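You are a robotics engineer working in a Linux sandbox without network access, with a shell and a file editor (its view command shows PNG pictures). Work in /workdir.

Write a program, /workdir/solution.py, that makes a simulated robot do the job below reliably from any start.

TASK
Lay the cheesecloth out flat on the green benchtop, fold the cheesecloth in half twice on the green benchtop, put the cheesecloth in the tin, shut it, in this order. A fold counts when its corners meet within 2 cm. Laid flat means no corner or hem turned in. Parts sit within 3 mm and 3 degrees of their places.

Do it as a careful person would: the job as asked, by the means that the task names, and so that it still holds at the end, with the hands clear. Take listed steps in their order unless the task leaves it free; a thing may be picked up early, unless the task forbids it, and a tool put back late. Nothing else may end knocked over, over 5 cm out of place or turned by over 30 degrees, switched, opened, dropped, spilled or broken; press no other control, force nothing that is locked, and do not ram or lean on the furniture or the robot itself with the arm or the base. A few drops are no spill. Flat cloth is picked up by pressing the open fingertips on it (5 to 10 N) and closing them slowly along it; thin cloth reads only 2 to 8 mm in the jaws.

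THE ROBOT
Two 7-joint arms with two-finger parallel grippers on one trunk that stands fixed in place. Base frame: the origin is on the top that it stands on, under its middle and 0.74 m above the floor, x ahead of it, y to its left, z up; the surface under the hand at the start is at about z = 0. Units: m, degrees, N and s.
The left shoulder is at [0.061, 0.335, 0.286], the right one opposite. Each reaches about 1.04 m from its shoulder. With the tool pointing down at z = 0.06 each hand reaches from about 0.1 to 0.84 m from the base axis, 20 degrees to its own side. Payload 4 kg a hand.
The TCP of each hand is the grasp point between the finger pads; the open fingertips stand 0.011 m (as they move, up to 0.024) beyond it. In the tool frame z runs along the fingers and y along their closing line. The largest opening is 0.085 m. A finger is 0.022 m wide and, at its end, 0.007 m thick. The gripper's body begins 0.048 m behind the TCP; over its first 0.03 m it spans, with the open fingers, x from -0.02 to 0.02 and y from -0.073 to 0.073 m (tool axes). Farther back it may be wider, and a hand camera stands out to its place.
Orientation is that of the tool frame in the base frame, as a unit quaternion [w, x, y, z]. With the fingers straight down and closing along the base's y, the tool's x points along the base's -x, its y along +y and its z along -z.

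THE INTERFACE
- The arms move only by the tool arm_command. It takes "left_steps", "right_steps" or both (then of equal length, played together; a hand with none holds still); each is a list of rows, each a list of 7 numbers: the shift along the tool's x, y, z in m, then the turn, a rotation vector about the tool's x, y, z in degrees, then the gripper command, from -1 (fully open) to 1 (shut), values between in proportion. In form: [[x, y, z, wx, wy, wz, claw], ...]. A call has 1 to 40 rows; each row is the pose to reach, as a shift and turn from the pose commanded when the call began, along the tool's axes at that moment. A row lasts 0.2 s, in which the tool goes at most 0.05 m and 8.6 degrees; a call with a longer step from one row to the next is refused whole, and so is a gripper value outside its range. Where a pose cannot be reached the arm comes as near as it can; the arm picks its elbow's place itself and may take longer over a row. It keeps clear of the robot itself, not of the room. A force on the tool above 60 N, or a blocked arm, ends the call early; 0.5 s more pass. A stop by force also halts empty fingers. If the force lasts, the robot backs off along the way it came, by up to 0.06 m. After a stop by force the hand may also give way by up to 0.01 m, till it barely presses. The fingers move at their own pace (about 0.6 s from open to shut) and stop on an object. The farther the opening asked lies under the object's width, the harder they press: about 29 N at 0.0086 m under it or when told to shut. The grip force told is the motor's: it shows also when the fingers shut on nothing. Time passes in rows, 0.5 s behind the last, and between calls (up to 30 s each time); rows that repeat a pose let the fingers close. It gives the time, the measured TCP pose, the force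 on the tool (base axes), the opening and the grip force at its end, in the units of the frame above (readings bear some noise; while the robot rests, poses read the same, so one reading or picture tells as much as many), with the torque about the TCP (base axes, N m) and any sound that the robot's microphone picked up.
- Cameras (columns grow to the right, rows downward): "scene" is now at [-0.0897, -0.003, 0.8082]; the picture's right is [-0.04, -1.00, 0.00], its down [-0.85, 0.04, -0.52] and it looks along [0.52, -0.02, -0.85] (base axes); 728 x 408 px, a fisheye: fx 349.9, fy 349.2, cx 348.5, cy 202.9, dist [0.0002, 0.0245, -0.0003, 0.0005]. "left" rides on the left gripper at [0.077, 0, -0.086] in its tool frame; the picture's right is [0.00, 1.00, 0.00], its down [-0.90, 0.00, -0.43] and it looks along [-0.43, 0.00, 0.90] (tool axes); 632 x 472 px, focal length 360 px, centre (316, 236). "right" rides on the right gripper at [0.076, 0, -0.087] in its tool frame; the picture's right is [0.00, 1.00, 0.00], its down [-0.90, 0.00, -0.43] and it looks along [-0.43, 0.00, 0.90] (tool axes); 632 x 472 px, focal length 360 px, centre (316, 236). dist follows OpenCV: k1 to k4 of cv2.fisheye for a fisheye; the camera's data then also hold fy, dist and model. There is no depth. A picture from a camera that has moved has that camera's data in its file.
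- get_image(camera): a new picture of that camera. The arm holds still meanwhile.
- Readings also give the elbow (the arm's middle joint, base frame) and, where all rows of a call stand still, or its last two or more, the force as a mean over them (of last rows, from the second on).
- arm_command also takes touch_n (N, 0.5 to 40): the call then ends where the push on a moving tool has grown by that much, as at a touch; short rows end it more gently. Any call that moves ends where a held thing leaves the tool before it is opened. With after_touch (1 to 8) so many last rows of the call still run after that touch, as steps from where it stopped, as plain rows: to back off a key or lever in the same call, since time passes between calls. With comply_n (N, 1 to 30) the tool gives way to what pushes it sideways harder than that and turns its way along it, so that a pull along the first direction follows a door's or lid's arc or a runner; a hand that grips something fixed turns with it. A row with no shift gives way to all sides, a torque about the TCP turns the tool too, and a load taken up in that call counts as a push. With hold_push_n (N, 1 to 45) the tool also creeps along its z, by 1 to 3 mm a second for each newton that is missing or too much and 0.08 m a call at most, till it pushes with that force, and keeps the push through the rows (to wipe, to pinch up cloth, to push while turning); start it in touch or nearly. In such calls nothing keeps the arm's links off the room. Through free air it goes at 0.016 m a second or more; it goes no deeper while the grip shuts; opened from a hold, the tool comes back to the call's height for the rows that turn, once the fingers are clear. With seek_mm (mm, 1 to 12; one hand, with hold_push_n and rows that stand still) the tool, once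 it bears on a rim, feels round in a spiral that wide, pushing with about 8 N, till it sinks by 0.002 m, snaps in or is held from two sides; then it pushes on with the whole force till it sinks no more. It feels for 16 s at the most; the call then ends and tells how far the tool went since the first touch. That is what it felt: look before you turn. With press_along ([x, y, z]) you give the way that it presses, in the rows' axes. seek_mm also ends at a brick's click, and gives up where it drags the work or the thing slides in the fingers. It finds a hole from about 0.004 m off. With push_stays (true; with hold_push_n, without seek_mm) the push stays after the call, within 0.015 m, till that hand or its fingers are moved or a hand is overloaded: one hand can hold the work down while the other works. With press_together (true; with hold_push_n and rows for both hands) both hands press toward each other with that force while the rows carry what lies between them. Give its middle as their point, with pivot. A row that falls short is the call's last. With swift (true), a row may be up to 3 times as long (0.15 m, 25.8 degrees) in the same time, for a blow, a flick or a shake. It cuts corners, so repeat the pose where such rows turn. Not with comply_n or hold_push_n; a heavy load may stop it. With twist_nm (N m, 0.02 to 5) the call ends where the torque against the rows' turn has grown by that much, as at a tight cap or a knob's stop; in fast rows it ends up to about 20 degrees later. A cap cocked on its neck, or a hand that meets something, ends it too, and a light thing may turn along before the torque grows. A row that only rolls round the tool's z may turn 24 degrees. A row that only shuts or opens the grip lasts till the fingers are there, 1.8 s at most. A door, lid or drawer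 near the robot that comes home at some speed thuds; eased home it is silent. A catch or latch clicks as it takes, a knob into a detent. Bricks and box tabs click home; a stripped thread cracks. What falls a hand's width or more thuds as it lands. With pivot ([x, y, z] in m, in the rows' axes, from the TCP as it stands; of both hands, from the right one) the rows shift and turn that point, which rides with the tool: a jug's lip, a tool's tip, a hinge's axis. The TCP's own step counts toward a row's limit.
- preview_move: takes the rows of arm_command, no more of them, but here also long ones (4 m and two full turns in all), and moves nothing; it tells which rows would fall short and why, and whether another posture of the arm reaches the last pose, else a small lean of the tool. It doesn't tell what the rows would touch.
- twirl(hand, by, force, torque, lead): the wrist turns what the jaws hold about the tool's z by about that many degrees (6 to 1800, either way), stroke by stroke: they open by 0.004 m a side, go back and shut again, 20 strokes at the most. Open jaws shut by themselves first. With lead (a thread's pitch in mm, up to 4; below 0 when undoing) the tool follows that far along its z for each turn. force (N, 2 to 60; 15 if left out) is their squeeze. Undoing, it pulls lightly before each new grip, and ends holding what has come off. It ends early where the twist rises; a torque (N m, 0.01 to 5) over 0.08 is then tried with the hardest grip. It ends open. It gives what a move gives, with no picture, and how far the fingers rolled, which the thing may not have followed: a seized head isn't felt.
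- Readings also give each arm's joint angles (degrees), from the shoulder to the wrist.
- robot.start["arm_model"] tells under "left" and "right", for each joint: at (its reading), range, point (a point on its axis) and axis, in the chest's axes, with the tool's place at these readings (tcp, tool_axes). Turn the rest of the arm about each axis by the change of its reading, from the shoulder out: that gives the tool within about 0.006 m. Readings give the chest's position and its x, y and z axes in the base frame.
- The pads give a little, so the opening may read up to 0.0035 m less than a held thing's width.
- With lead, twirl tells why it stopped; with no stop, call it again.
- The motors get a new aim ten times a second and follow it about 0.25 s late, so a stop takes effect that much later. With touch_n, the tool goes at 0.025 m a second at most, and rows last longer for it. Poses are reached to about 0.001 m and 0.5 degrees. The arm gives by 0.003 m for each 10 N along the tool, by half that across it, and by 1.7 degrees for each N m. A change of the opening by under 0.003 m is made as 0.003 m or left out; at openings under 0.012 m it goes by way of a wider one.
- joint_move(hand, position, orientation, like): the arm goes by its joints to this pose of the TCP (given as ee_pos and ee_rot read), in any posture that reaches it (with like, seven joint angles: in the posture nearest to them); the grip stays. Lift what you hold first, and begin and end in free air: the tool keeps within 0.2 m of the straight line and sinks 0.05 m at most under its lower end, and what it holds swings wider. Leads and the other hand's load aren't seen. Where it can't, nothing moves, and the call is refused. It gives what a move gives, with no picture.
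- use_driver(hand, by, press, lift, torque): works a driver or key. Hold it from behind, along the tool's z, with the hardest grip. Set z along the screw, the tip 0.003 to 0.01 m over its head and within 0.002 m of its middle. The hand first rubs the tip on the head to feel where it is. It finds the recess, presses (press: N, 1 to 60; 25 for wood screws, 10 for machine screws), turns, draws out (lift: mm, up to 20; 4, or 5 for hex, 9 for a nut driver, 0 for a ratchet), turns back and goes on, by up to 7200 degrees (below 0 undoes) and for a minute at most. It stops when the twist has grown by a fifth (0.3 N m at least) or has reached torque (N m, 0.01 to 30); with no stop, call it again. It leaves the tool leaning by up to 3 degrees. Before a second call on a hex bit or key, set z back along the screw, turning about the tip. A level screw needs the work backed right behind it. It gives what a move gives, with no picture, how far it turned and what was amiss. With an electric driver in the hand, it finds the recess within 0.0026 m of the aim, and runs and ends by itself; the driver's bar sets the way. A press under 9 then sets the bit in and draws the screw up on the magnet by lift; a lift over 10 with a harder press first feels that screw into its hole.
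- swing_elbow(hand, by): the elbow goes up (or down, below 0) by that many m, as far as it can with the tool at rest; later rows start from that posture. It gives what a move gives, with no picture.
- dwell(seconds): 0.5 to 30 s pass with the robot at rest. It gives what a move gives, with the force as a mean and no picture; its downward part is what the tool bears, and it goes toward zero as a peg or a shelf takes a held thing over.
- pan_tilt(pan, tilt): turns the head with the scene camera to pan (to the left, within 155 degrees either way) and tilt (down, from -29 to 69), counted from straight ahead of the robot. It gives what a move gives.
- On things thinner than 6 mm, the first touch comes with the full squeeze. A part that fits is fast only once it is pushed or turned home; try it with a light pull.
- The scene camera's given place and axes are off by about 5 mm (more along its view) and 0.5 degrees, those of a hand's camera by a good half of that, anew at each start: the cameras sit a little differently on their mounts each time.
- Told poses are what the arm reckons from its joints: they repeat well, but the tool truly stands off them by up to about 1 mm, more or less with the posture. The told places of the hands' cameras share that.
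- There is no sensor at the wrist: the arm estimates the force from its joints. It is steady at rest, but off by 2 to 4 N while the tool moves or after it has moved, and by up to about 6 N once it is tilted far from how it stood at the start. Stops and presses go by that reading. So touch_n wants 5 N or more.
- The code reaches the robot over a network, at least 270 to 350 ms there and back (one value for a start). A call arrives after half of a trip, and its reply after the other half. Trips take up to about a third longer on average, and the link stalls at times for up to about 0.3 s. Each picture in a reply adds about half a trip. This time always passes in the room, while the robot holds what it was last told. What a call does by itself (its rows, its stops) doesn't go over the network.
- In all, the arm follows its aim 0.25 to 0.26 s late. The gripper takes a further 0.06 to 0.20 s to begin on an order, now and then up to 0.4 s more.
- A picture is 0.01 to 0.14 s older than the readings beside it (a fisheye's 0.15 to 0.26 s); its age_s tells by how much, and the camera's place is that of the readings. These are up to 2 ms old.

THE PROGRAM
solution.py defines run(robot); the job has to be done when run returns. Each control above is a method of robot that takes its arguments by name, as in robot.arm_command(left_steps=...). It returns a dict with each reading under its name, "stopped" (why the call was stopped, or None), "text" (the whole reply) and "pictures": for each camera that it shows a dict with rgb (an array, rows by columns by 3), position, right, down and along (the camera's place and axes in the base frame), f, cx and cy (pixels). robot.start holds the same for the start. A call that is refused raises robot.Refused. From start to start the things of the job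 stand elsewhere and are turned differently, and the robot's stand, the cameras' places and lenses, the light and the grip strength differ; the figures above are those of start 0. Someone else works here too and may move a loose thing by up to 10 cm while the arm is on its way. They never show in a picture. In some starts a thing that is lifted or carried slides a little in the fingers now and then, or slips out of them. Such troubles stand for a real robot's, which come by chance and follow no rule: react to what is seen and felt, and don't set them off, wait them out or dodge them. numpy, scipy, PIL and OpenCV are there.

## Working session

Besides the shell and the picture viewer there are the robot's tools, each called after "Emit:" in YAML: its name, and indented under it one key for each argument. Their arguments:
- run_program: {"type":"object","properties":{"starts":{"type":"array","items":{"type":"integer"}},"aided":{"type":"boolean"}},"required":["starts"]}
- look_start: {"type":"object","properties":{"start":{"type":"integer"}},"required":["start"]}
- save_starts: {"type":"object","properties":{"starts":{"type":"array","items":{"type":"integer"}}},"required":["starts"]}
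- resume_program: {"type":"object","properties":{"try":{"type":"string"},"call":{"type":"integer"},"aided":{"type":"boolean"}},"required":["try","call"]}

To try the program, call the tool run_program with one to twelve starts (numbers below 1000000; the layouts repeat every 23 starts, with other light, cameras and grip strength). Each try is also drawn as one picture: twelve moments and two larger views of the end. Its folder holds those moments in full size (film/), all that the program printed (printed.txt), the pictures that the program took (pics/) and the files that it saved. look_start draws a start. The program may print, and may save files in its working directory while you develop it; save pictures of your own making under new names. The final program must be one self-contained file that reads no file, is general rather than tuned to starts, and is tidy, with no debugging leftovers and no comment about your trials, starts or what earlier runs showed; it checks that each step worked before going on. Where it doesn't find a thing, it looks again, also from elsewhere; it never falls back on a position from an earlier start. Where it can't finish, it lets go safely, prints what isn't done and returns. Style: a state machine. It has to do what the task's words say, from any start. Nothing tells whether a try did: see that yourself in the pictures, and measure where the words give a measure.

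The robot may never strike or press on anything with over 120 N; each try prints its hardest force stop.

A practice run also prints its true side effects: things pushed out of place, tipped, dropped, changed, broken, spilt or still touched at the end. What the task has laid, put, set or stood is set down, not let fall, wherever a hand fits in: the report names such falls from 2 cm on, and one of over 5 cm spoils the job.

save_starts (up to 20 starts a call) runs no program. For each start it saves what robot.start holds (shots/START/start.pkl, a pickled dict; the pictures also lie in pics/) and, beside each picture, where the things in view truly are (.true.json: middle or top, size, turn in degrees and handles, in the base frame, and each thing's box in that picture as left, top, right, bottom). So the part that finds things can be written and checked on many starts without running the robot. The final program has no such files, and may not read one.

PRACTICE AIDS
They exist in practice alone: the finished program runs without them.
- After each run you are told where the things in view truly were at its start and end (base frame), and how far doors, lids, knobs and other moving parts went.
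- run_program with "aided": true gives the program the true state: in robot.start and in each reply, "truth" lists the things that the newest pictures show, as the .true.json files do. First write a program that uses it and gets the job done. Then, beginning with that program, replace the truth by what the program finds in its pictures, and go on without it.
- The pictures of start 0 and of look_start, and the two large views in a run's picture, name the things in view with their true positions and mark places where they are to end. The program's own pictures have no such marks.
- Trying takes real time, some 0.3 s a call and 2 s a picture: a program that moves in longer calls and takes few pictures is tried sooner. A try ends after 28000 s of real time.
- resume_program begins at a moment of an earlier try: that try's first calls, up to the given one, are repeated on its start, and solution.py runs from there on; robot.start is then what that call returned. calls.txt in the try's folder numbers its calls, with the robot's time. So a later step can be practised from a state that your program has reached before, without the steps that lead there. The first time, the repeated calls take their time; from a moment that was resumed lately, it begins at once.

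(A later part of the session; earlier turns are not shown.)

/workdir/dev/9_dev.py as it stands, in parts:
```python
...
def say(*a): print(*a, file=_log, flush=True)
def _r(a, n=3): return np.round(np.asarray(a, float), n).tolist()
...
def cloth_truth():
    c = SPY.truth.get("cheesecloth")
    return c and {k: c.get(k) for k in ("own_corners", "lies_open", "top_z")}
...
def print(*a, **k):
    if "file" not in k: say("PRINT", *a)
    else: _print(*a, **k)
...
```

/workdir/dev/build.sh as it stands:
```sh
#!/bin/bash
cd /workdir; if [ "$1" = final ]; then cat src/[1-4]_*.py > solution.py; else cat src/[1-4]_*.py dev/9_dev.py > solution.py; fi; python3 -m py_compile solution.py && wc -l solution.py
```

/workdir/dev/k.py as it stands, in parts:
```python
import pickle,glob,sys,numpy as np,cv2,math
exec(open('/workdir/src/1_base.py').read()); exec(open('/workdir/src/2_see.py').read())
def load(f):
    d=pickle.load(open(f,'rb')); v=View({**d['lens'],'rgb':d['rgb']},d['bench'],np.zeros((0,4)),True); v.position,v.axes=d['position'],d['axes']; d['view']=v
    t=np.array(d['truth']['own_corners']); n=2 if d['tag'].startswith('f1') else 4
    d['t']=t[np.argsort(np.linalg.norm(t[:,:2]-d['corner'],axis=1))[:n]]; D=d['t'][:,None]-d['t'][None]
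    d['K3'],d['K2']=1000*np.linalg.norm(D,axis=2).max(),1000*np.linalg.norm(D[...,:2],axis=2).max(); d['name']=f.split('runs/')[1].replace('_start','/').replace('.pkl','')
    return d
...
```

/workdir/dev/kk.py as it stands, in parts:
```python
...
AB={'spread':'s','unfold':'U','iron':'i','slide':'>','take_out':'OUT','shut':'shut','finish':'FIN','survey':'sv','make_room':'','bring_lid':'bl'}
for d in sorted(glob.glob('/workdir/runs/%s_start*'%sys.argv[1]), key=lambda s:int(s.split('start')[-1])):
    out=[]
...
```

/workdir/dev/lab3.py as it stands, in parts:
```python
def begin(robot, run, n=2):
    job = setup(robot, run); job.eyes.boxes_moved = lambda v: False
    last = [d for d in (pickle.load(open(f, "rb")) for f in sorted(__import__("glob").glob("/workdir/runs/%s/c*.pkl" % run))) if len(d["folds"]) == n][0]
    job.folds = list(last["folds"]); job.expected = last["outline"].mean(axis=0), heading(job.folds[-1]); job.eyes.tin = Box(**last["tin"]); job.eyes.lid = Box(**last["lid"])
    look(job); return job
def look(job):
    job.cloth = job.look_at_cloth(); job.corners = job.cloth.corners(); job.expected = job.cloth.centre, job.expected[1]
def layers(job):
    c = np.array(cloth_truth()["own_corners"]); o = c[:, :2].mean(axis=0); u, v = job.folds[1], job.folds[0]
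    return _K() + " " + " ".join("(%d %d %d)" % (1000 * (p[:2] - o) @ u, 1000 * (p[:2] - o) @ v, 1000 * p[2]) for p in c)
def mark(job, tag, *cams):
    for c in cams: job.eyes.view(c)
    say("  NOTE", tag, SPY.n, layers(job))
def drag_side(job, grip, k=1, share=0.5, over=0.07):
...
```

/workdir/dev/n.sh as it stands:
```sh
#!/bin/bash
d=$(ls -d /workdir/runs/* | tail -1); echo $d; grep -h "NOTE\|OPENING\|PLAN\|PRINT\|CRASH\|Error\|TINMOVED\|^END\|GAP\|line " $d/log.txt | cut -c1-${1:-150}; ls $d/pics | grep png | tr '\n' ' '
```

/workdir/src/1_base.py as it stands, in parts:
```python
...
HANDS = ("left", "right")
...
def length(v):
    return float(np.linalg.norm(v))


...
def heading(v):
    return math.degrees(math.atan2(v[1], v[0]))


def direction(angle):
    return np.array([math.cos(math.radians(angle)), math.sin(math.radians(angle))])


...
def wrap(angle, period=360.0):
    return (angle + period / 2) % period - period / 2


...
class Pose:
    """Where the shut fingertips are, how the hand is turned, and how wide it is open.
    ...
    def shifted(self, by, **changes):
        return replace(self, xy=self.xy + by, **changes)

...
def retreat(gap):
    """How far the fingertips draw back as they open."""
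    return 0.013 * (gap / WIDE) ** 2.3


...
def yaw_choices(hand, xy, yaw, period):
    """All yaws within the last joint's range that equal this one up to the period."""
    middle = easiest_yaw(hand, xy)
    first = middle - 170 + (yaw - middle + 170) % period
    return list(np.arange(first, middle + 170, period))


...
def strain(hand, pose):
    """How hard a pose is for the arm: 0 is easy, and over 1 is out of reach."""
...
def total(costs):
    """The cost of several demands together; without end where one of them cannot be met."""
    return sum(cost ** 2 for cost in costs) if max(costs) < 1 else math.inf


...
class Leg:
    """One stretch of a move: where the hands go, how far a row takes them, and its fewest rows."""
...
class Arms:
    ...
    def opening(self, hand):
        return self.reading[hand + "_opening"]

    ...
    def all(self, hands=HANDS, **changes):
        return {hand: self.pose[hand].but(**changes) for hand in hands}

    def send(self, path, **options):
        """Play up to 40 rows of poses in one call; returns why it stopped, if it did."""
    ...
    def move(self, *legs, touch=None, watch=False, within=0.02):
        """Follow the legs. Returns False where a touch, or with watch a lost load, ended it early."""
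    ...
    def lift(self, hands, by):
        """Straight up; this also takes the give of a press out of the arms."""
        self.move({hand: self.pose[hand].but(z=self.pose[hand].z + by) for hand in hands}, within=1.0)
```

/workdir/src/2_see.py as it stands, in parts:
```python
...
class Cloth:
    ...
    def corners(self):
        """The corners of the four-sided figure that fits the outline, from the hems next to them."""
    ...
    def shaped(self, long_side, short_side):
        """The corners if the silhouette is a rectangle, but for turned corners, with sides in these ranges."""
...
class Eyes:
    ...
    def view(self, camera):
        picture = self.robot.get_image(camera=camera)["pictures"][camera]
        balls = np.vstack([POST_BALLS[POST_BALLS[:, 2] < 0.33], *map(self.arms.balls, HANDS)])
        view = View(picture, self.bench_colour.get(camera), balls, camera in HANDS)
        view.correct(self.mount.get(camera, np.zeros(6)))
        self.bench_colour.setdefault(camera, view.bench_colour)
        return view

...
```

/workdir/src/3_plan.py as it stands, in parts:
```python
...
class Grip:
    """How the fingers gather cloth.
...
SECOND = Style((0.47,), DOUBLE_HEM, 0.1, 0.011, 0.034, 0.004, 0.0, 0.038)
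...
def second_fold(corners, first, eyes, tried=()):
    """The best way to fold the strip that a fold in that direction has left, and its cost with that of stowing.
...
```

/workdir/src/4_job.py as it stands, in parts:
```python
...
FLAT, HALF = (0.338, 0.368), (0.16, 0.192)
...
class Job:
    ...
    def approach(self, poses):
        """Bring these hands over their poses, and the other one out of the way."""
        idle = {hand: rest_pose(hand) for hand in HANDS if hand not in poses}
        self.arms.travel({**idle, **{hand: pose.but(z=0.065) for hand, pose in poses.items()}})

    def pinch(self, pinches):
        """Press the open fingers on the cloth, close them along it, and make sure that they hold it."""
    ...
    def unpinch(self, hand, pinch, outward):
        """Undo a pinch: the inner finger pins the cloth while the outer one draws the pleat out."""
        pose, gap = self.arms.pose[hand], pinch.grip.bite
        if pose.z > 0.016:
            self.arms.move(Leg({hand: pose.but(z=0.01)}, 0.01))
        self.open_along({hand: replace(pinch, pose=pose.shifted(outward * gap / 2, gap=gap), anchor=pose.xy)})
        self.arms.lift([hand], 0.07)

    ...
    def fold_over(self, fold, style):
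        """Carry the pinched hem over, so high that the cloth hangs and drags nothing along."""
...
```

View /tmp/m.png

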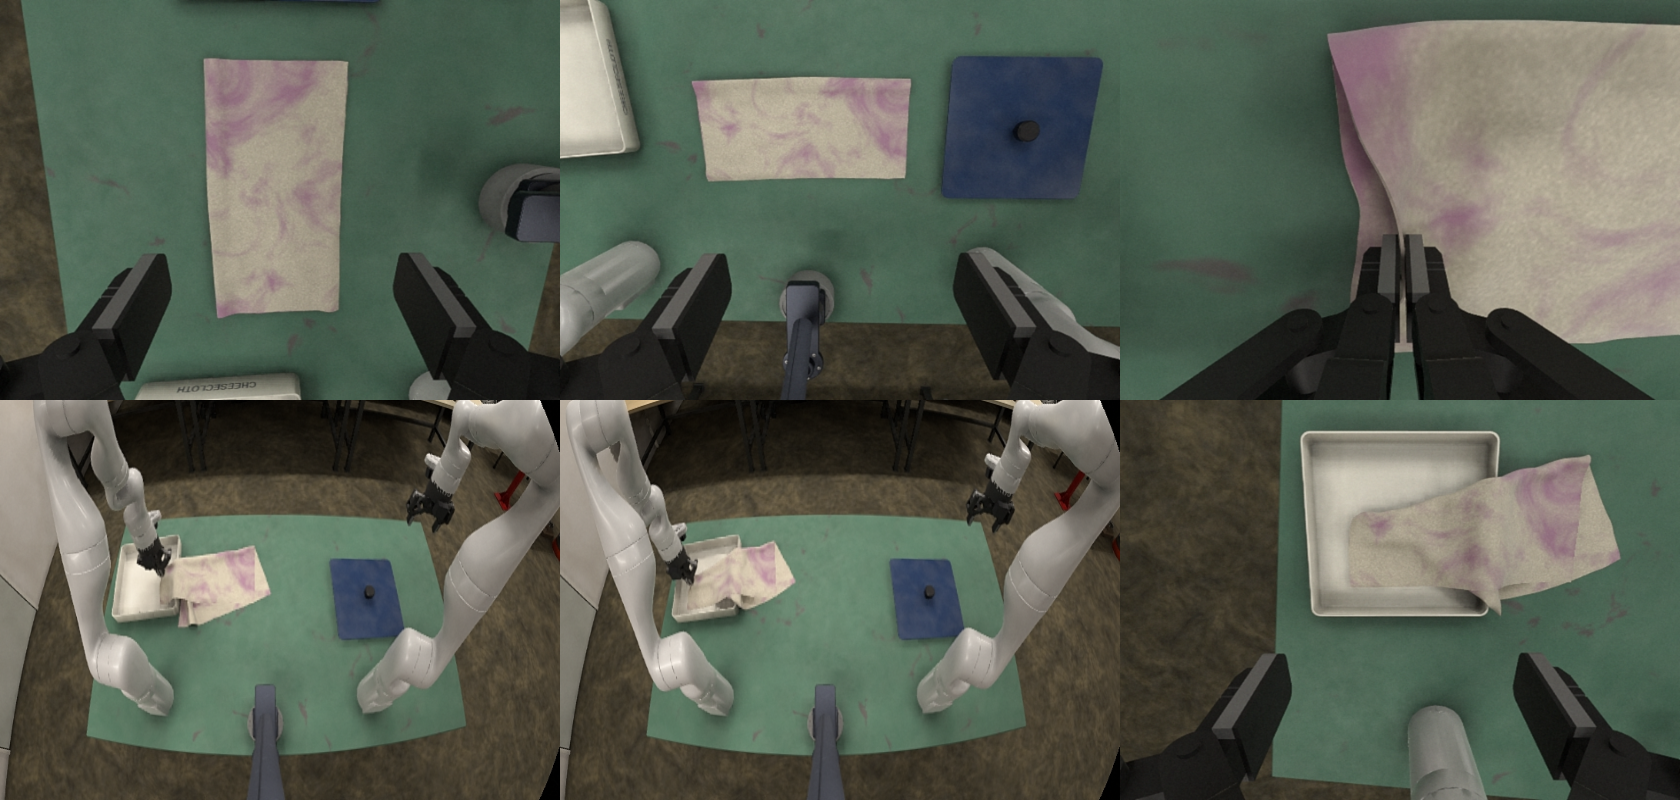

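```bash
cd /workdir; cat > /tmp/ff.py <<'E'
import glob,pickle,sys,numpy as np,cv2,math
exec(open('/workdir/src/1_base.py').read())
ims=[]
for r in sys.argv[1].split(','):
  for d in sorted(glob.glob('runs/%s_start*'%r)):
    prev=0
    for f in sorted(glob.glob(d+'/c[0-9]*.pkl')):
        try: c=pickle.load(open(f,'rb'))
        except Exception: continue
        n=len(c['folds']); fresh=n==2 and prev!=2; prev=n
        if not fresh or not c['truth']: continue
        t=np.array(c['truth']['own_corners']); D=t[:,None]-t[None]; K=np.linalg.norm(D[...,:2],axis=2).max()*1000
        if K<float(sys.argv[2]): continue
        v,u=c['folds']; o=c['outline'].mean(0); s=np.arange(-.13,.13,.0011)
        P=o+s[None,:,None]*u+s[:,None,None]*v; w=np.float32((P-c['origin'])/c['step']); val=cv2.remap(np.float32(c['values']),w,None,cv2.INTER_LINEAR)
        im=np.exp(np.dstack([val[...,2]+val[...,0]-val[...,1],val[...,2]+val[...,0]+.27,val[...,2]])); im=np.uint8(np.clip((im/np.percentile(im[80:160,80:160],80,axis=(0,1))-.35)*340,0,255)).copy()
        for p in t: q=(int(((p[:2]-o)@u+.13)/.0011),int(((p[:2]-o)@v+.13)/.0011)); cv2.circle(im,q,2,(0,0,255),-1); cv2.putText(im,'%d'%(1000*p[2]),q,0,.35,(0,0,255))
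        cv2.putText(im,'%s K%d'%(d[5:].replace('start',''),K),(2,12),0,.45,(0,255,255)); ims.append(im)
print(len(ims)); ims=ims[:35]
while len(ims)%7: ims.append(ims[0]*0)
cv2.imwrite('/tmp/m.png',np.vstack([np.hstack(ims[i:i+7]) for i in range(0,len(ims),7)]))
E
python3 /tmp/ff.py 084,085,086,087,096 21
```

```text
28
```

View /tmp/m.png

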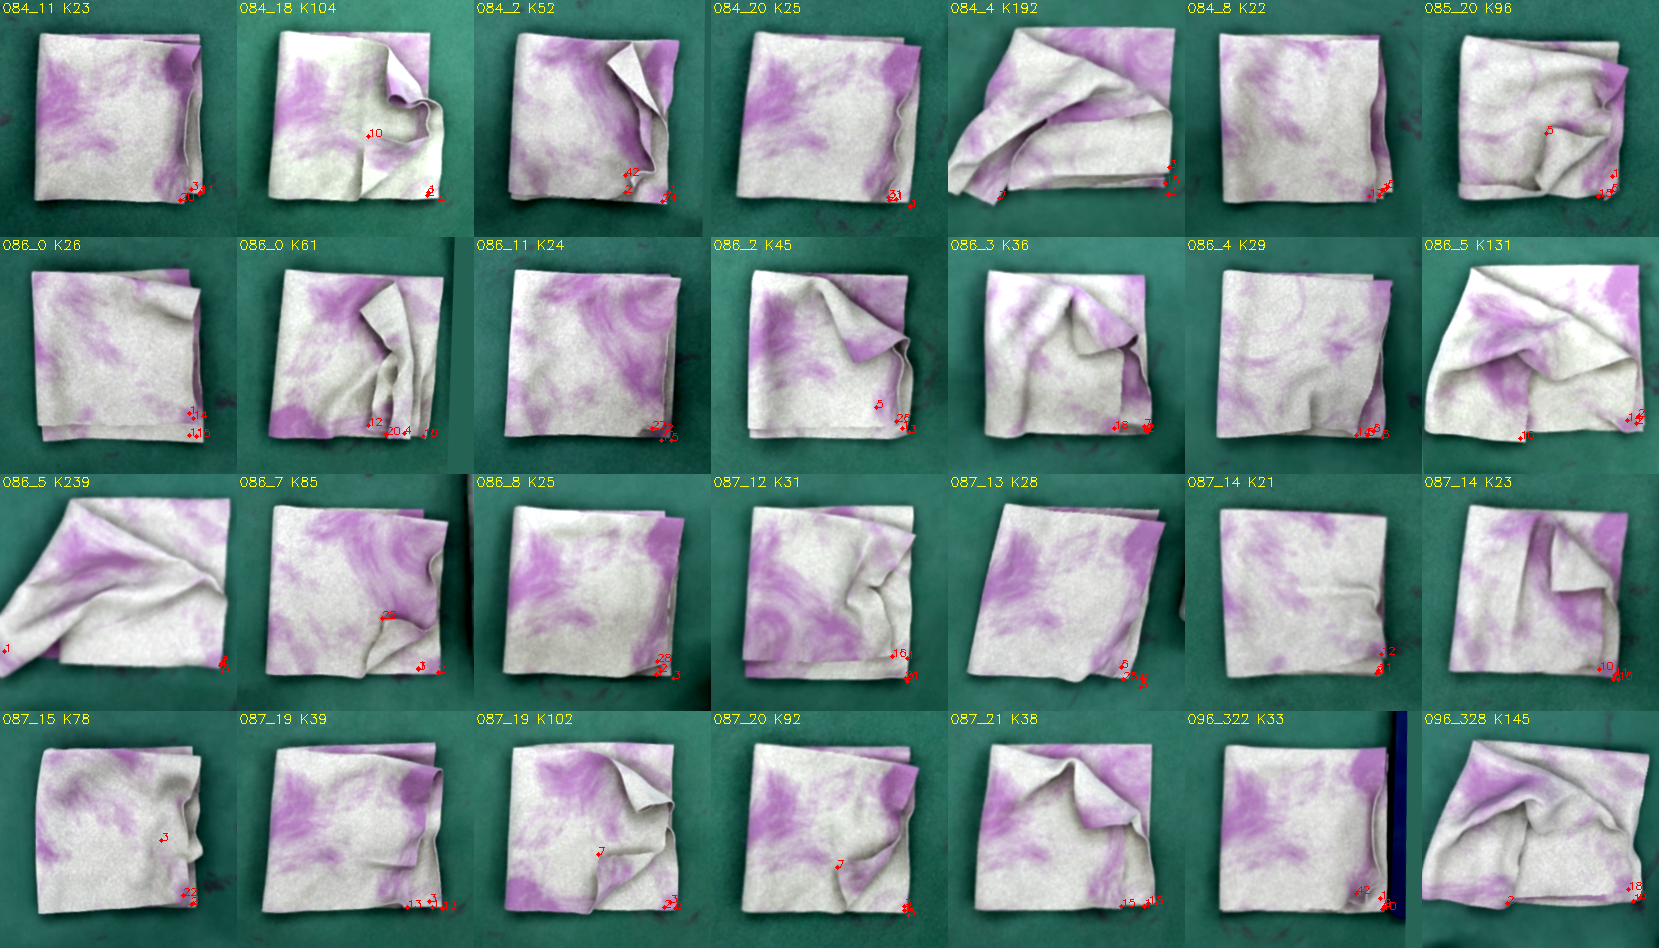

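```bash
cd /workdir; python3 - <<'E'
import glob,re,collections,json,numpy as np
G=collections.defaultdict(list)
for d in sorted(glob.glob('runs/07[3-9]*')+glob.glob('runs/08[0-3]*')):
    L=open(d+'/log.txt').read().split('\n'); v=None
    for l in L:
        if l.startswith('  SPOT'): v=re.sub(r"[' {}]",'',l.split(None,4)[4])
        if l.startswith('  OPENING') and v: G[d[5:8],v].append(l.split()[1]); v=None
        m=re.match(r'  LAB (\d+) (\w+) (\w+) lean (\d+) o ([\d.]+) ([\d.]+)',l)
        if m: G[d[5:8],'V'+m.group(1)+m.group(2)].append(m.group(6))
for k,o in sorted(G.items()): print(*k,' '.join(o))
print()
for d in sorted(glob.glob('runs/08[4-7]*')+glob.glob('runs/096*')):
    L=open(d+'/log.txt').read().split('\n'); st=None; o=collections.defaultdict(list)
    for l in L:
        if l.startswith('STATE'): st=l.split()[1]
        if l.startswith('  OPENING'): o[st]+=list(map(float,l.split()[1:]))
    g=[float(x) for x in re.findall(r"grasp_force\D+([\d.]+)",open(d+'/log.txt').read())]
    if len(o['fold_again'])>1: print(d[5:],'f1',o['fold_once'],'f2',o['fold_again'])
E
```

```text
Traceback (most recent call last):
  File "<stdin>", line 6, in <module>
IndexError: list index out of range
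```

```bash
cd /workdir; python3 - <<'E'
import glob,re,collections,json,numpy as np
G=collections.defaultdict(list)
for d in sorted(glob.glob('runs/07[3-9]*')+glob.glob('runs/08[0-3]*')):
    L=open(d+'/log.txt').read().split('\n'); v=None
    for l in L:
        if l.startswith('  SPOT'): v=re.sub(r"[' {}]",'',l[l.find('{'):]) if '{' in l else l[7:]
        if l.startswith('  OPENING') and v: G[d[5:8],v].append(l.split()[1]); v=None
        m=re.match(r'  LAB (\d+) (\w+) (\w+) lean (\d+) o ([\d.]+) ([\d.]+)',l)
        if m: G[d[5:8],'V'+m.group(1)+m.group(2)].append(m.group(6))
for k,o in sorted(G.items()): print(*k,' '.join(o))
print()
for d in sorted(glob.glob('runs/08[4-7]*')+glob.glob('runs/096*')):
    L=open(d+'/log.txt').read().split('\n'); st=None; o=collections.defaultdict(list)
    for l in L:
        if l.startswith('STATE'): st=l.split()[1]
        if l.startswith('  OPENING'): o[st]+=list(map(float,l.split()[1:]))
    if len(o['fold_again'])>1: print(d[5:],'f1',o['fold_once'],'f2',o['fold_again'])
E
```

```text
073 V0end 2.9 3.6 7.6
073 V0long 2.3 3.5 2.5 3.2 3.2
073 V0mid 6.0 3.0 4.7
073 V1end 3.1 11.2 5.3 2.3
073 V1long 3.2 4.0 3.5 2.4 6.3
073 V1mid 2.0 8.1
073 V2end 3.5 6.5 3.5 2.4
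073 V2long 3.7 2.4 3.7 3.1
073 V2mid 2.9 2.0 5.3
073 V3end 2.1 2.7 1.6
073 V3long 2.4 2.4 2.2 3.7
073 V3mid 1.9 2.5 2.4 2.3
073 V4end 6.4 3.2 3.3
073 V4long 2.9 3.2 3.7 4.0
073 V4mid 8.5 5.1 7.2 4.6
073 V5end 3.2 1.9 4.3
073 V5long 2.9 2.5 4.1 3.5 8.3
073 V5mid 2.3 2.7 2.4
073 V6end 2.7 4.3
073 V6long 3.6 6.5 3.6 3.2 2.8 4.0
073 V6mid 4.4 3.6 3.7
082 push:22,rounds:3 6.0
082 push:22,rounds:3,close_push:10 5.5
082 push:22,rounds:3,start_err:-1.5 6.4
082 push:22,rounds:3,start_err:1.5 4.8

086_start0 f1 [2.9, 1.9, 2.9, 1.9] f2 [6.0, 2.9]
086_start1 f1 [2.1, 2.1, 2.1, 2.1] f2 [4.8, 3.7]
086_start11 f1 [1.5, 1.5, 1.3, 2.5, 2.0, 2.0] f2 [6.5, 4.5, 6.5]
086_start3 f1 [2.1, 1.6, 2.1, 2.3] f2 [4.4, 3.2]
086_start4 f1 [1.5, 1.9, 1.9, 1.9, 1.5, 1.9] f2 [3.7, 6.8, 3.7]
086_start5 f1 [2.4, 1.6, 1.6, 2.4] f2 [8.0, 2.4]
086_start6 f1 [2.0, 1.7, 2.0, 1.7] f2 [6.5, 6.5]
087_start13 f1 [2.0, 1.5, 3.2, 1.5] f2 [6.8, 8.8]
087_start14 f1 [1.6, 1.6, 1.9, 2.4] f2 [6.1, 2.4]
087_start16 f1 [1.5, 1.9, 1.9, 2.2] f2 [6.3, 6.7]
087_start17 f1 [1.6, 1.6, 2.4, 2.0] f2 [4.0, 4.4]
087_start19 f1 [1.5, 1.9, 1.5, 1.9, 1.5, 1.5] f2 [3.3, 4.1, 5.6]
087_start21 f1 [2.0, 2.0, 1.7, 2.0] f2 [2.8, 6.7]
096_start322 f1 [2.4, 2.0, 2.0, 1.6, 2.4, 1.6] f2 [2.8, 4.4, 3.2, 6.8]
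096_start324 f1 [1.6, 1.6, 1.6, 1.6, 2.0, 1.6] f2 [6.4, 6.8]
096_start325 f1 [1.9, 1.9] f2 [4.1, 4.1]
096_start327 f1 [2.1, 1.7, 1.7, 1.7, 1.7, 2.1] f2 [3.2, 3.2, 8.4]
096_start328 f1 [1.6, 1.6, 1.6, 2.1] f2 [3.9, 8.1, 2.9, 4.4]
096_start335 f1 [1.9, 1.6, 1.6, 2.4] f2 [6.1, 3.2, 2.9]
096_start336 f1 [1.6, 2.0, 2.0, 2.0, 1.6, 1.6, 2.0, 2.0] f2 [3.1, 2.7, 2.3, 4.3, 3.5, 2.7]
```

```bash
cd /workdir; cat > /tmp/tb.py <<'E'
import glob,re,json,sys,numpy as np
def tr(l): return np.array(json.loads(l[l.index('{"own'):])['own_corners'])
R=[]
for run in '086,087,096'.split(','):
  for d in sorted(glob.glob('/workdir/runs/%s_start*'%run)):
    L=open(d+'/log.txt').read().split('\n'); flat=last=None; st=None
    for i,l in enumerate(L):
        if l.startswith('STATE'): st=l.split()[1]
        if l.startswith('  TRUE') and 'own' in l: last=tr(l)
        if l.startswith('STATE fold_once'): flat=last; mv=None; nth=0
        if l.startswith('  RELEASED') and st=='fold_once': mv=np.linalg.norm(tr(l)[:,:2]-flat[:,:2],axis=1)>0.2
        if l.startswith('  PINCH') and st=='fold_again':
            p=eval(l[8:])[0]; a=np.array(p[1]); u=np.array([np.cos(np.radians(p[2])),np.sin(np.radians(p[2]))])
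            near=np.linalg.norm(last[:,:2]-a,axis=1)<0.17
            try: b,t=last[near&~mv][0],last[near&mv][0]; o=float(next(x for x in L[i:i+14] if x.startswith('  OPENING')).split()[1])
            except Exception: continue
            v=np.array([-u[1],u[0]]); nth+=1
            R.append((o,1000*(a-b[:2])@u,1000*(a-t[:2])@u,1000*abs((a-b[:2])@v),1000*b[2],1000*t[2],nth,d[-12:]))
for r in sorted(R): print('%.1f bite bottom %.0f top %.0f along %.0f z %.0f %.0f n%d %s'%r)
E
python3 /tmp/tb.py
```

```text
2.3 bite bottom 33 top 31 along 83 z 1 6 n1 096_start336
2.4 bite bottom 25 top 31 along 76 z 9 12 n1 /087_start14
2.4 bite bottom 28 top 29 along 67 z 2 14 n1 s/086_start5
2.7 bite bottom 29 top 29 along 80 z 6 8 n2 096_start336
2.7 bite bottom 35 top 33 along 80 z 1 6 n2 096_start336
2.8 bite bottom 30 top 28 along 83 z 1 12 n1 096_start322
2.8 bite bottom 30 top 33 along 82 z 1 8 n1 /087_start21
2.9 bite bottom 29 top 29 along 80 z 7 9 n1 s/086_start0
2.9 bite bottom 34 top 32 along 80 z 1 1 n1 096_start328
2.9 bite bottom 37 top 26 along 80 z 10 9 n2 096_start335
3.1 bite bottom 33 top 35 along 83 z 1 2 n1 096_start336
3.2 bite bottom 17 top 30 along 68 z 1 17 n1 096_start335
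3.2 bite bottom 20 top 29 along 79 z 16 22 n1 s/086_start7
3.2 bite bottom 24 top 30 along 83 z 1 17 n1 096_start322
3.2 bite bottom 27 top 26 along 74 z 1 17 n1 s/086_start3
3.2 bite bottom 30 top 30 along 61 z 5 1 n1 /087_start12
3.2 bite bottom 33 top 32 along 76 z 1 1 n1 096_start327
3.2 bite bottom 33 top 35 along 81 z 10 10 n2 096_start327
3.3 bite bottom 22 top 31 along 82 z 9 11 n1 /087_start19
3.5 bite bottom 35 top 35 along 83 z 5 6 n1 096_start336
3.6 bite bottom 30 top 32 along 86 z 5 6 n1 /087_start15
3.7 bite bottom 27 top 33 along 84 z 1 5 n1 /087_start20
3.7 bite bottom 28 top 26 along 83 z 5 13 n1 s/086_start4
3.7 bite bottom 29 top 30 along 85 z 1 2 n1 s/086_start4
3.7 bite bottom 30 top 28 along 81 z 6 12 n1 s/086_start1
3.9 bite bottom 31 top 33 along 82 z 1 9 n1 096_start328
4.0 bite bottom 30 top 32 along 78 z 1 2 n1 /087_start17
4.1 bite bottom 26 top 30 along 82 z 1 11 n1 /087_start19
4.1 bite bottom 27 top 30 along 84 z 1 8 n1 096_start325
4.1 bite bottom 34 top 35 along 78 z 6 8 n2 096_start325
4.3 bite bottom 35 top 31 along 82 z 1 3 n2 096_start336
4.4 bite bottom 30 top 28 along 79 z 6 12 n1 /087_start17
4.4 bite bottom 32 top 28 along 82 z 1 2 n1 s/086_start3
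4.4 bite bottom 32 top 33 along 66 z 1 3 n2 096_start322
4.4 bite bottom 36 top 34 along 73 z 1 10 n2 096_start328
4.5 bite bottom 32 top 34 along 80 z 6 20 n1 /086_start11
4.8 bite bottom 30 top 30 along 80 z 1 2 n1 s/086_start1
5.3 bite bottom 31 top 32 along 77 z 1 2 n1 s/086_start8
5.6 bite bottom 22 top 31 along 80 z 7 8 n1 /087_start19
5.9 bite bottom 32 top 29 along 69 z 1 1 n1 096_start330
6.0 bite bottom 30 top 29 along 71 z 1 16 n1 s/086_start0
6.0 bite bottom 31 top 31 along 82 z 3 5 n1 /087_start18
6.1 bite bottom 30 top 29 along 85 z 1 14 n1 096_start335
6.1 bite bottom 31 top 31 along 83 z 3 4 n1 /087_start14
6.3 bite bottom 30 top 30 along 83 z 1 3 n1 /087_start22
6.3 bite bottom 31 top 30 along 77 z 1 2 n1 /087_start16
6.3 bite bottom 34 top 31 along 69 z 1 2 n1 096_start333
6.4 bite bottom 31 top 33 along 81 z 1 10 n1 096_start324
6.4 bite bottom 34 top 32 along 79 z 1 2 n1 s/087_start1
6.5 bite bottom 26 top 28 along 83 z 1 5 n1 s/086_start6
6.5 bite bottom 32 top 33 along 81 z 1 14 n1 /086_start11
6.5 bite bottom 33 top 32 along 83 z 2 3 n1 /086_start11
6.5 bite bottom 33 top 32 along 83 z 1 3 n1 s/086_start6
6.7 bite bottom 27 top 26 along 79 z 1 17 n1 /087_start21
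6.7 bite bottom 34 top 30 along 75 z 1 1 n1 096_start332
6.7 bite bottom 35 top 32 along 68 z 3 8 n1 /087_start16
6.8 bite bottom 26 top 29 along 74 z 5 16 n1 096_start324
6.8 bite bottom 32 top 30 along 83 z 5 10 n1 s/086_start4
6.8 bite bottom 35 top 23 along 80 z 1 17 n1 /087_start13
6.8 bite bottom 37 top 34 along 80 z 1 4 n2 096_start322
6.9 bite bottom 31 top 28 along 80 z 1 1 n1 096_start326
7.3 bite bottom 29 top 34 along 76 z 1 2 n1 s/086_start9
8.0 bite bottom 33 top 27 along 79 z 1 1 n1 s/086_start5
8.1 bite bottom 38 top 35 along 77 z 9 10 n2 096_start328
8.4 bite bottom 35 top 34 along 84 z 2 5 n1 096_start327
8.8 bite bottom 33 top 32 along 76 z 1 11 n1 /087_start13
10.3 bite bottom 34 top 32 along 64 z 1 17 n1 s/086_start2
```

```bash
cd /workdir; cat >> dev/lab3.py <<'E'
def strip(robot):
    job = begin(robot, "096_start333", 1); job.corners = job.cloth.shaped(FLAT, HALF); return job
def fold_two(job, tries=4):
    for k in range(tries):
        fold = second_fold(job.corners, job.folds[0], job.eyes)[1]; (hand, pinch), = fold.pinches.items()
        job.pinch(fold.pinches); job.eyes.view(hand)
        if 0.0052 < job.arms.opening(hand) < 0.008 or k == tries - 1: break
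        job.unpinch(hand, pinch, -fold.across); look(job)
    job.fold_over(fold, SECOND); look(job); mark(job, "folded")
E
cat > dev/variant.py <<'E'
exec(open("/workdir/dev/lab3.py").read(), globals())
def experiment(robot):
    job = strip(robot); fold_two(job)
    drag_side(job, Grip(0.028, 0.008, 6.0, 0.0, 10))
E
cat > dev/m.py <<'E'
import cv2,numpy as np,glob,sys
d=sorted(glob.glob('/workdir/runs/*'))[-1]; n=int(sys.argv[1]); cols=int(sys.argv[2]) if len(sys.argv)>2 else 4
ims=[]
for f in sorted(glob.glob(d+'/pics/*.png'))[-n:]:
    im=cv2.imread(f); im=im[60:380,100:530] if 'scene' in f else im; im=cv2.resize(im,(440,330)); cv2.putText(im,f.split('/')[-1],(3,14),0,.5,(0,255,255)); ims.append(im)
while len(ims)%cols: ims.append(ims[0]*0)
cv2.imwrite('/tmp/m.png',np.vstack([np.hstack(ims[i:i+cols]) for i in range(0,len(ims),cols)]))
E
dev/build.sh
```

```text
2054 solution.py
```

Emit:
resume_program:
  try: "096_start333"
  call: 94
  aided: true

```text
start 333: the program ran to its end; ended at 319 s after 30 calls; force stops 0; side effects: none; picture: runs/098_start333/film.png
truly, at the start (base frame, m): cheesecloth middle [0.429, 0.009, 0.021], its own corners [[0.347, -0.05, 0.001], [0.359, 0.076, 0.001], [0.39, 0.068, 0.042], [0.477, -0.09, 0.001]], 24% lying open; green benchtop top [0.28, -0.05, 0.0], turned -90.0 degrees; cloth tin top [0.39, 0.426, 0.004], turned 6.0 degrees; tin middle [0.39, 0.426, 0.023], turned 6.0 degrees; blue tin lid middle [0.314, -0.289, 0.022], turned -175.0 degrees
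truly, at the end (base frame, m): cheesecloth middle [0.394, 0.427, 0.008], its own corners [[0.323, 0.333, 0.005], [0.327, 0.341, 0.025], [0.318, 0.328, 0.014], [0.323, 0.332, 0.007]], 26% lying open; green benchtop top [0.28, -0.05, 0.0], turned -90.0 degrees; cloth tin top [0.39, 0.426, 0.004], turned 6.0 degrees; tin middle [0.39, 0.426, 0.023], turned 6.0 degrees; blue tin lid middle [0.331, -0.361, 0.022], turned -179.0 degrees
```

```bash
cd /workdir; dev/n.sh; python3 dev/m.py 8
```

```text
/workdir/runs/098_start333
  OPENING 6.1
  NOTE folded 15 K20/16 (-4 1 1) (0 -8 19) (4 7 10) (-1 0 3)
  PLAN 0.012744484712177836 left 6.372242356088918
  NOTE before 15 K20/16 (-4 1 1) (0 -8 19) (4 7 10) (-1 0 3)
  OPENING 4.8
  NOTE pinched 22 K21/18 (-2 1 1) (-2 -9 19) (5 7 10) (0 1 3)
  NOTE rim 23 K22/20 (-2 1 1) (-3 -10 19) (5 7 9) (0 0 3)
  NOTE over 25 K15/11 (-1 0 1) (-2 -4 14) (3 5 4) (1 0 2)
  NOTE in 27 K23/16 (0 0 5) (-8 -4 26) (5 4 14) (2 0 7)
  NOTE released 28 K21/15 (0 0 5) (-7 -4 25) (5 4 14) (1 0 7)
  NOTE end 30 K21/15 (0 0 5) (-7 -4 25) (5 4 14) (1 0 7)
END t=318.7 real=168 {"own_corners": [[0.323, 0.333, 0.005], [0.327, 0.341, 0.025], [0.318, 0.328, 0.014], [0.323, 0.332, 0.007]], "lies_open": 0.26, 
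124_left.png 129_left.png 137_left.png 141_left.png 149_left.png 153_scene.png 155_scene.png 158_left.png 
```

View /tmp/m.png

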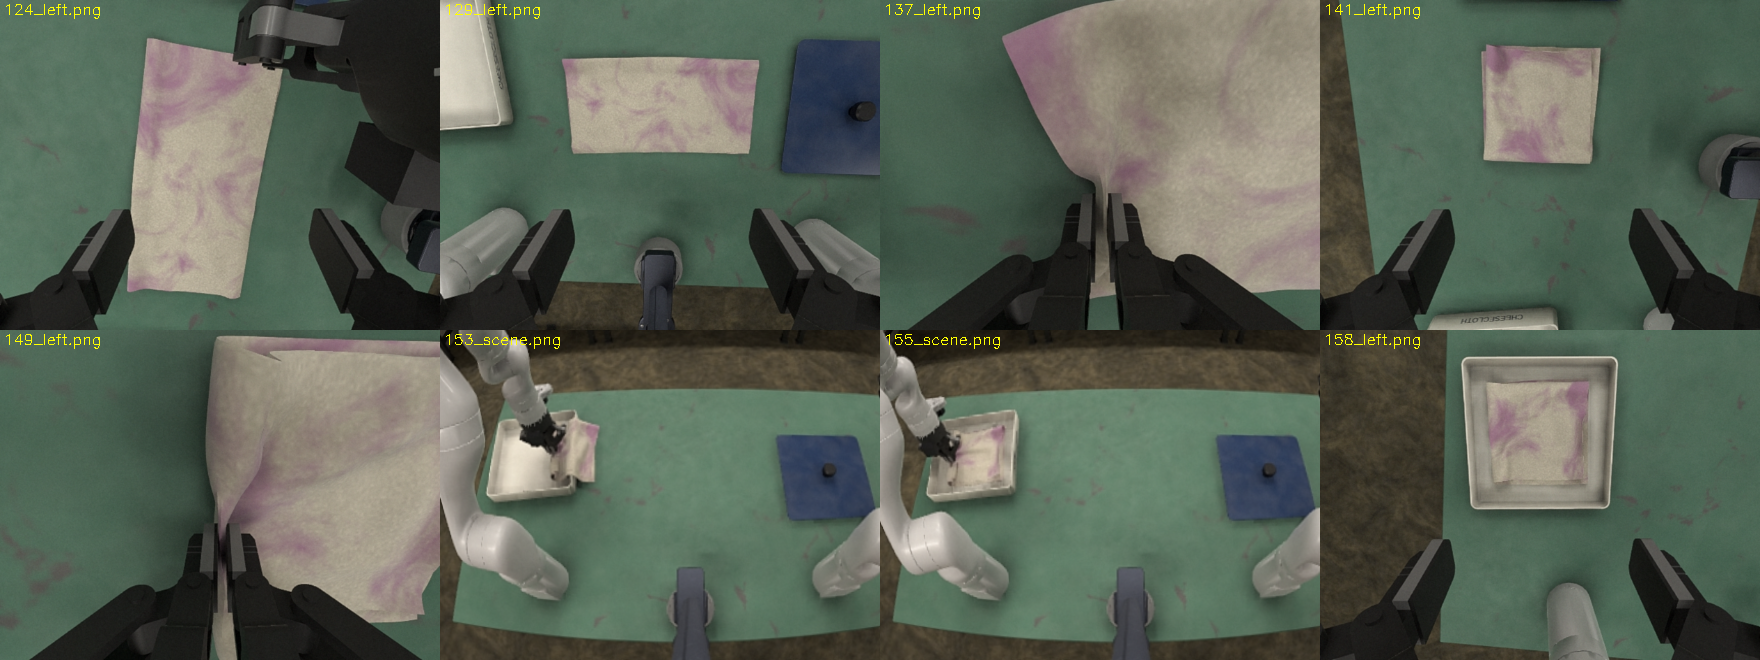

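```bash
cd /workdir; cat >> dev/lab3.py <<'E'
def twist(job, by, turn, gap=0.07, push=6):
    arms = job.arms; mid = job.corners.mean(axis=0)
    def cost(hand, yaw): return total([strain(hand, Pose(mid + by * s, 0.008, yaw + turn * s, gap)) for s in (0, 0.5, 1)])
    hand, yaw = min(((h, y) for h in HANDS for y in yaw_choices(h, mid, heading(job.folds[-1]) + 45, 90)), key=lambda o: cost(*o))
    pose = Pose(mid, 0.009 - retreat(gap), yaw, gap); job.approach({hand: pose}); arms.move(Leg({hand: pose}, 0.015))
    arms.send([arms.all([hand])] * 4, hold_push_n=push); now = arms.pose[hand]
    n = math.ceil(max(length(by) / 0.008, abs(turn) / 6))
    arms.send([{hand: now.shifted(by * s, yaw=now.yaw + turn * s)} for s in np.linspace(0, 1, n + 1)[1:]], hold_push_n=push)
    arms.lift([hand], 0.05)
    job.folds = [direction(heading(f) + turn) for f in job.folds]; job.expected = mid + by, heading(job.folds[-1]); look(job)
    say("  NOTE slid", _r(job.corners.mean(axis=0) - mid - by), round(wrap(heading(job.corners[1] - job.corners[0]) - heading(job.folds[0]), 90)), layers(job))
E
cat > dev/variant.py <<'E'
exec(open("/workdir/dev/lab3.py").read(), globals())
def experiment(robot):
    job = strip(robot)
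    for k in range(5):
        fold = second_fold(job.corners, job.folds[0], job.eyes)[1]; (hand, pinch), = fold.pinches.items()
        job.pinch(fold.pinches); job.eyes.view(hand); job.unpinch(hand, pinch, -fold.across); look(job); say("  NOTE", _r(np.array(cloth_truth()["own_corners"]) * 1000, 0))
    fold_two(job, 1)
    twist(job, np.array([0.0, 0.03]), 150); twist(job, np.array([0.05, 0.03]), -150, 0.05)
E
dev/build.sh
```

```text
2054 solution.py
```

Emit:
resume_program:
  try: "096_start333"
  call: 94
  aided: true

```text
start 333: the program ran to its end; ended at 458 s after 94 calls; force stops 2, the hardest at 60 N; side effects: none; picture: runs/099_start333/film.png
truly, at the start (base frame, m): cheesecloth middle [0.429, 0.009, 0.021], its own corners [[0.347, -0.05, 0.001], [0.359, 0.076, 0.001], [0.39, 0.068, 0.042], [0.477, -0.09, 0.001]], 24% lying open; green benchtop top [0.28, -0.05, 0.0], turned -90.0 degrees; cloth tin top [0.39, 0.426, 0.004], turned 6.0 degrees; tin middle [0.39, 0.426, 0.023], turned 6.0 degrees; blue tin lid middle [0.314, -0.289, 0.022], turned -175.0 degrees
truly, at the end (base frame, m): cheesecloth middle [0.374, 0.018, 0.004], its own corners [[0.293, -0.061, 0.001], [0.304, -0.074, 0.016], [0.3, -0.084, 0.01], [0.294, -0.063, 0.002]], 27% lying open; green benchtop top [0.28, -0.05, 0.0], turned -90.0 degrees; cloth tin top [0.39, 0.426, 0.004], turned 6.0 degrees; tin middle [0.39, 0.426, 0.023], turned 6.0 degrees; blue tin lid middle [0.331, -0.361, 0.022], turned -179.0 degrees
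```

```bash
cd /workdir; dev/n.sh; python3 dev/m.py 15 4
```

```text
/workdir/runs/099_start333
  OPENING 6.3
  NOTE [[242.0, -161.0, 1.0], [244.0, 191.0, 1.0], [232.0, 188.0, 1.0], [242.0, -164.0, 3.0]]
  OPENING 11.1
  NOTE [[242.0, -151.0, 1.0], [238.0, 204.0, 1.0], [229.0, 203.0, 1.0], [242.0, -154.0, 3.0]]
  OPENING 4.8
  NOTE [[242.0, -144.0, 1.0], [241.0, 209.0, 1.0], [233.0, 208.0, 1.0], [242.0, -146.0, 3.0]]
  OPENING 3.2
  NOTE [[243.0, -138.0, 1.0], [241.0, 215.0, 1.0], [233.0, 213.0, 1.0], [244.0, -141.0, 2.0]]
  OPENING 15.1
  NOTE [[244.0, -129.0, 1.0], [235.0, 226.0, 1.0], [226.0, 226.0, 1.0], [245.0, -131.0, 2.0]]
  OPENING 3.2
  NOTE folded 78 K25/23 (-9 4 1) (3 -6 16) (13 0 10) (-7 3 3)
  NOTE slid [-0.001, -0.0] -2 K25/24 (-10 3 1) (4 -6 16) (13 0 10) (-7 3 3)
  NOTE slid [-0.0, -0.002] 2 K25/24 (-9 4 1) (3 -6 16) (13 -1 10) (-7 3 2)
END t=457.4 real=651 {"own_corners": [[0.293, -0.061, 0.001], [0.304, -0.074, 0.016], [0.3, -0.084, 0.01], [0.294, -0.063, 0.002]], "lies_open": 0.27,
124_left.png 129_left.png 137_left.png 142_left.png 150_left.png 157_left.png 164_left.png 170_left.png 179_left.png 184_left.png 192_left.png 199_left.png 206_right.png 211_left.png 220_left.png 229_left.png 
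```

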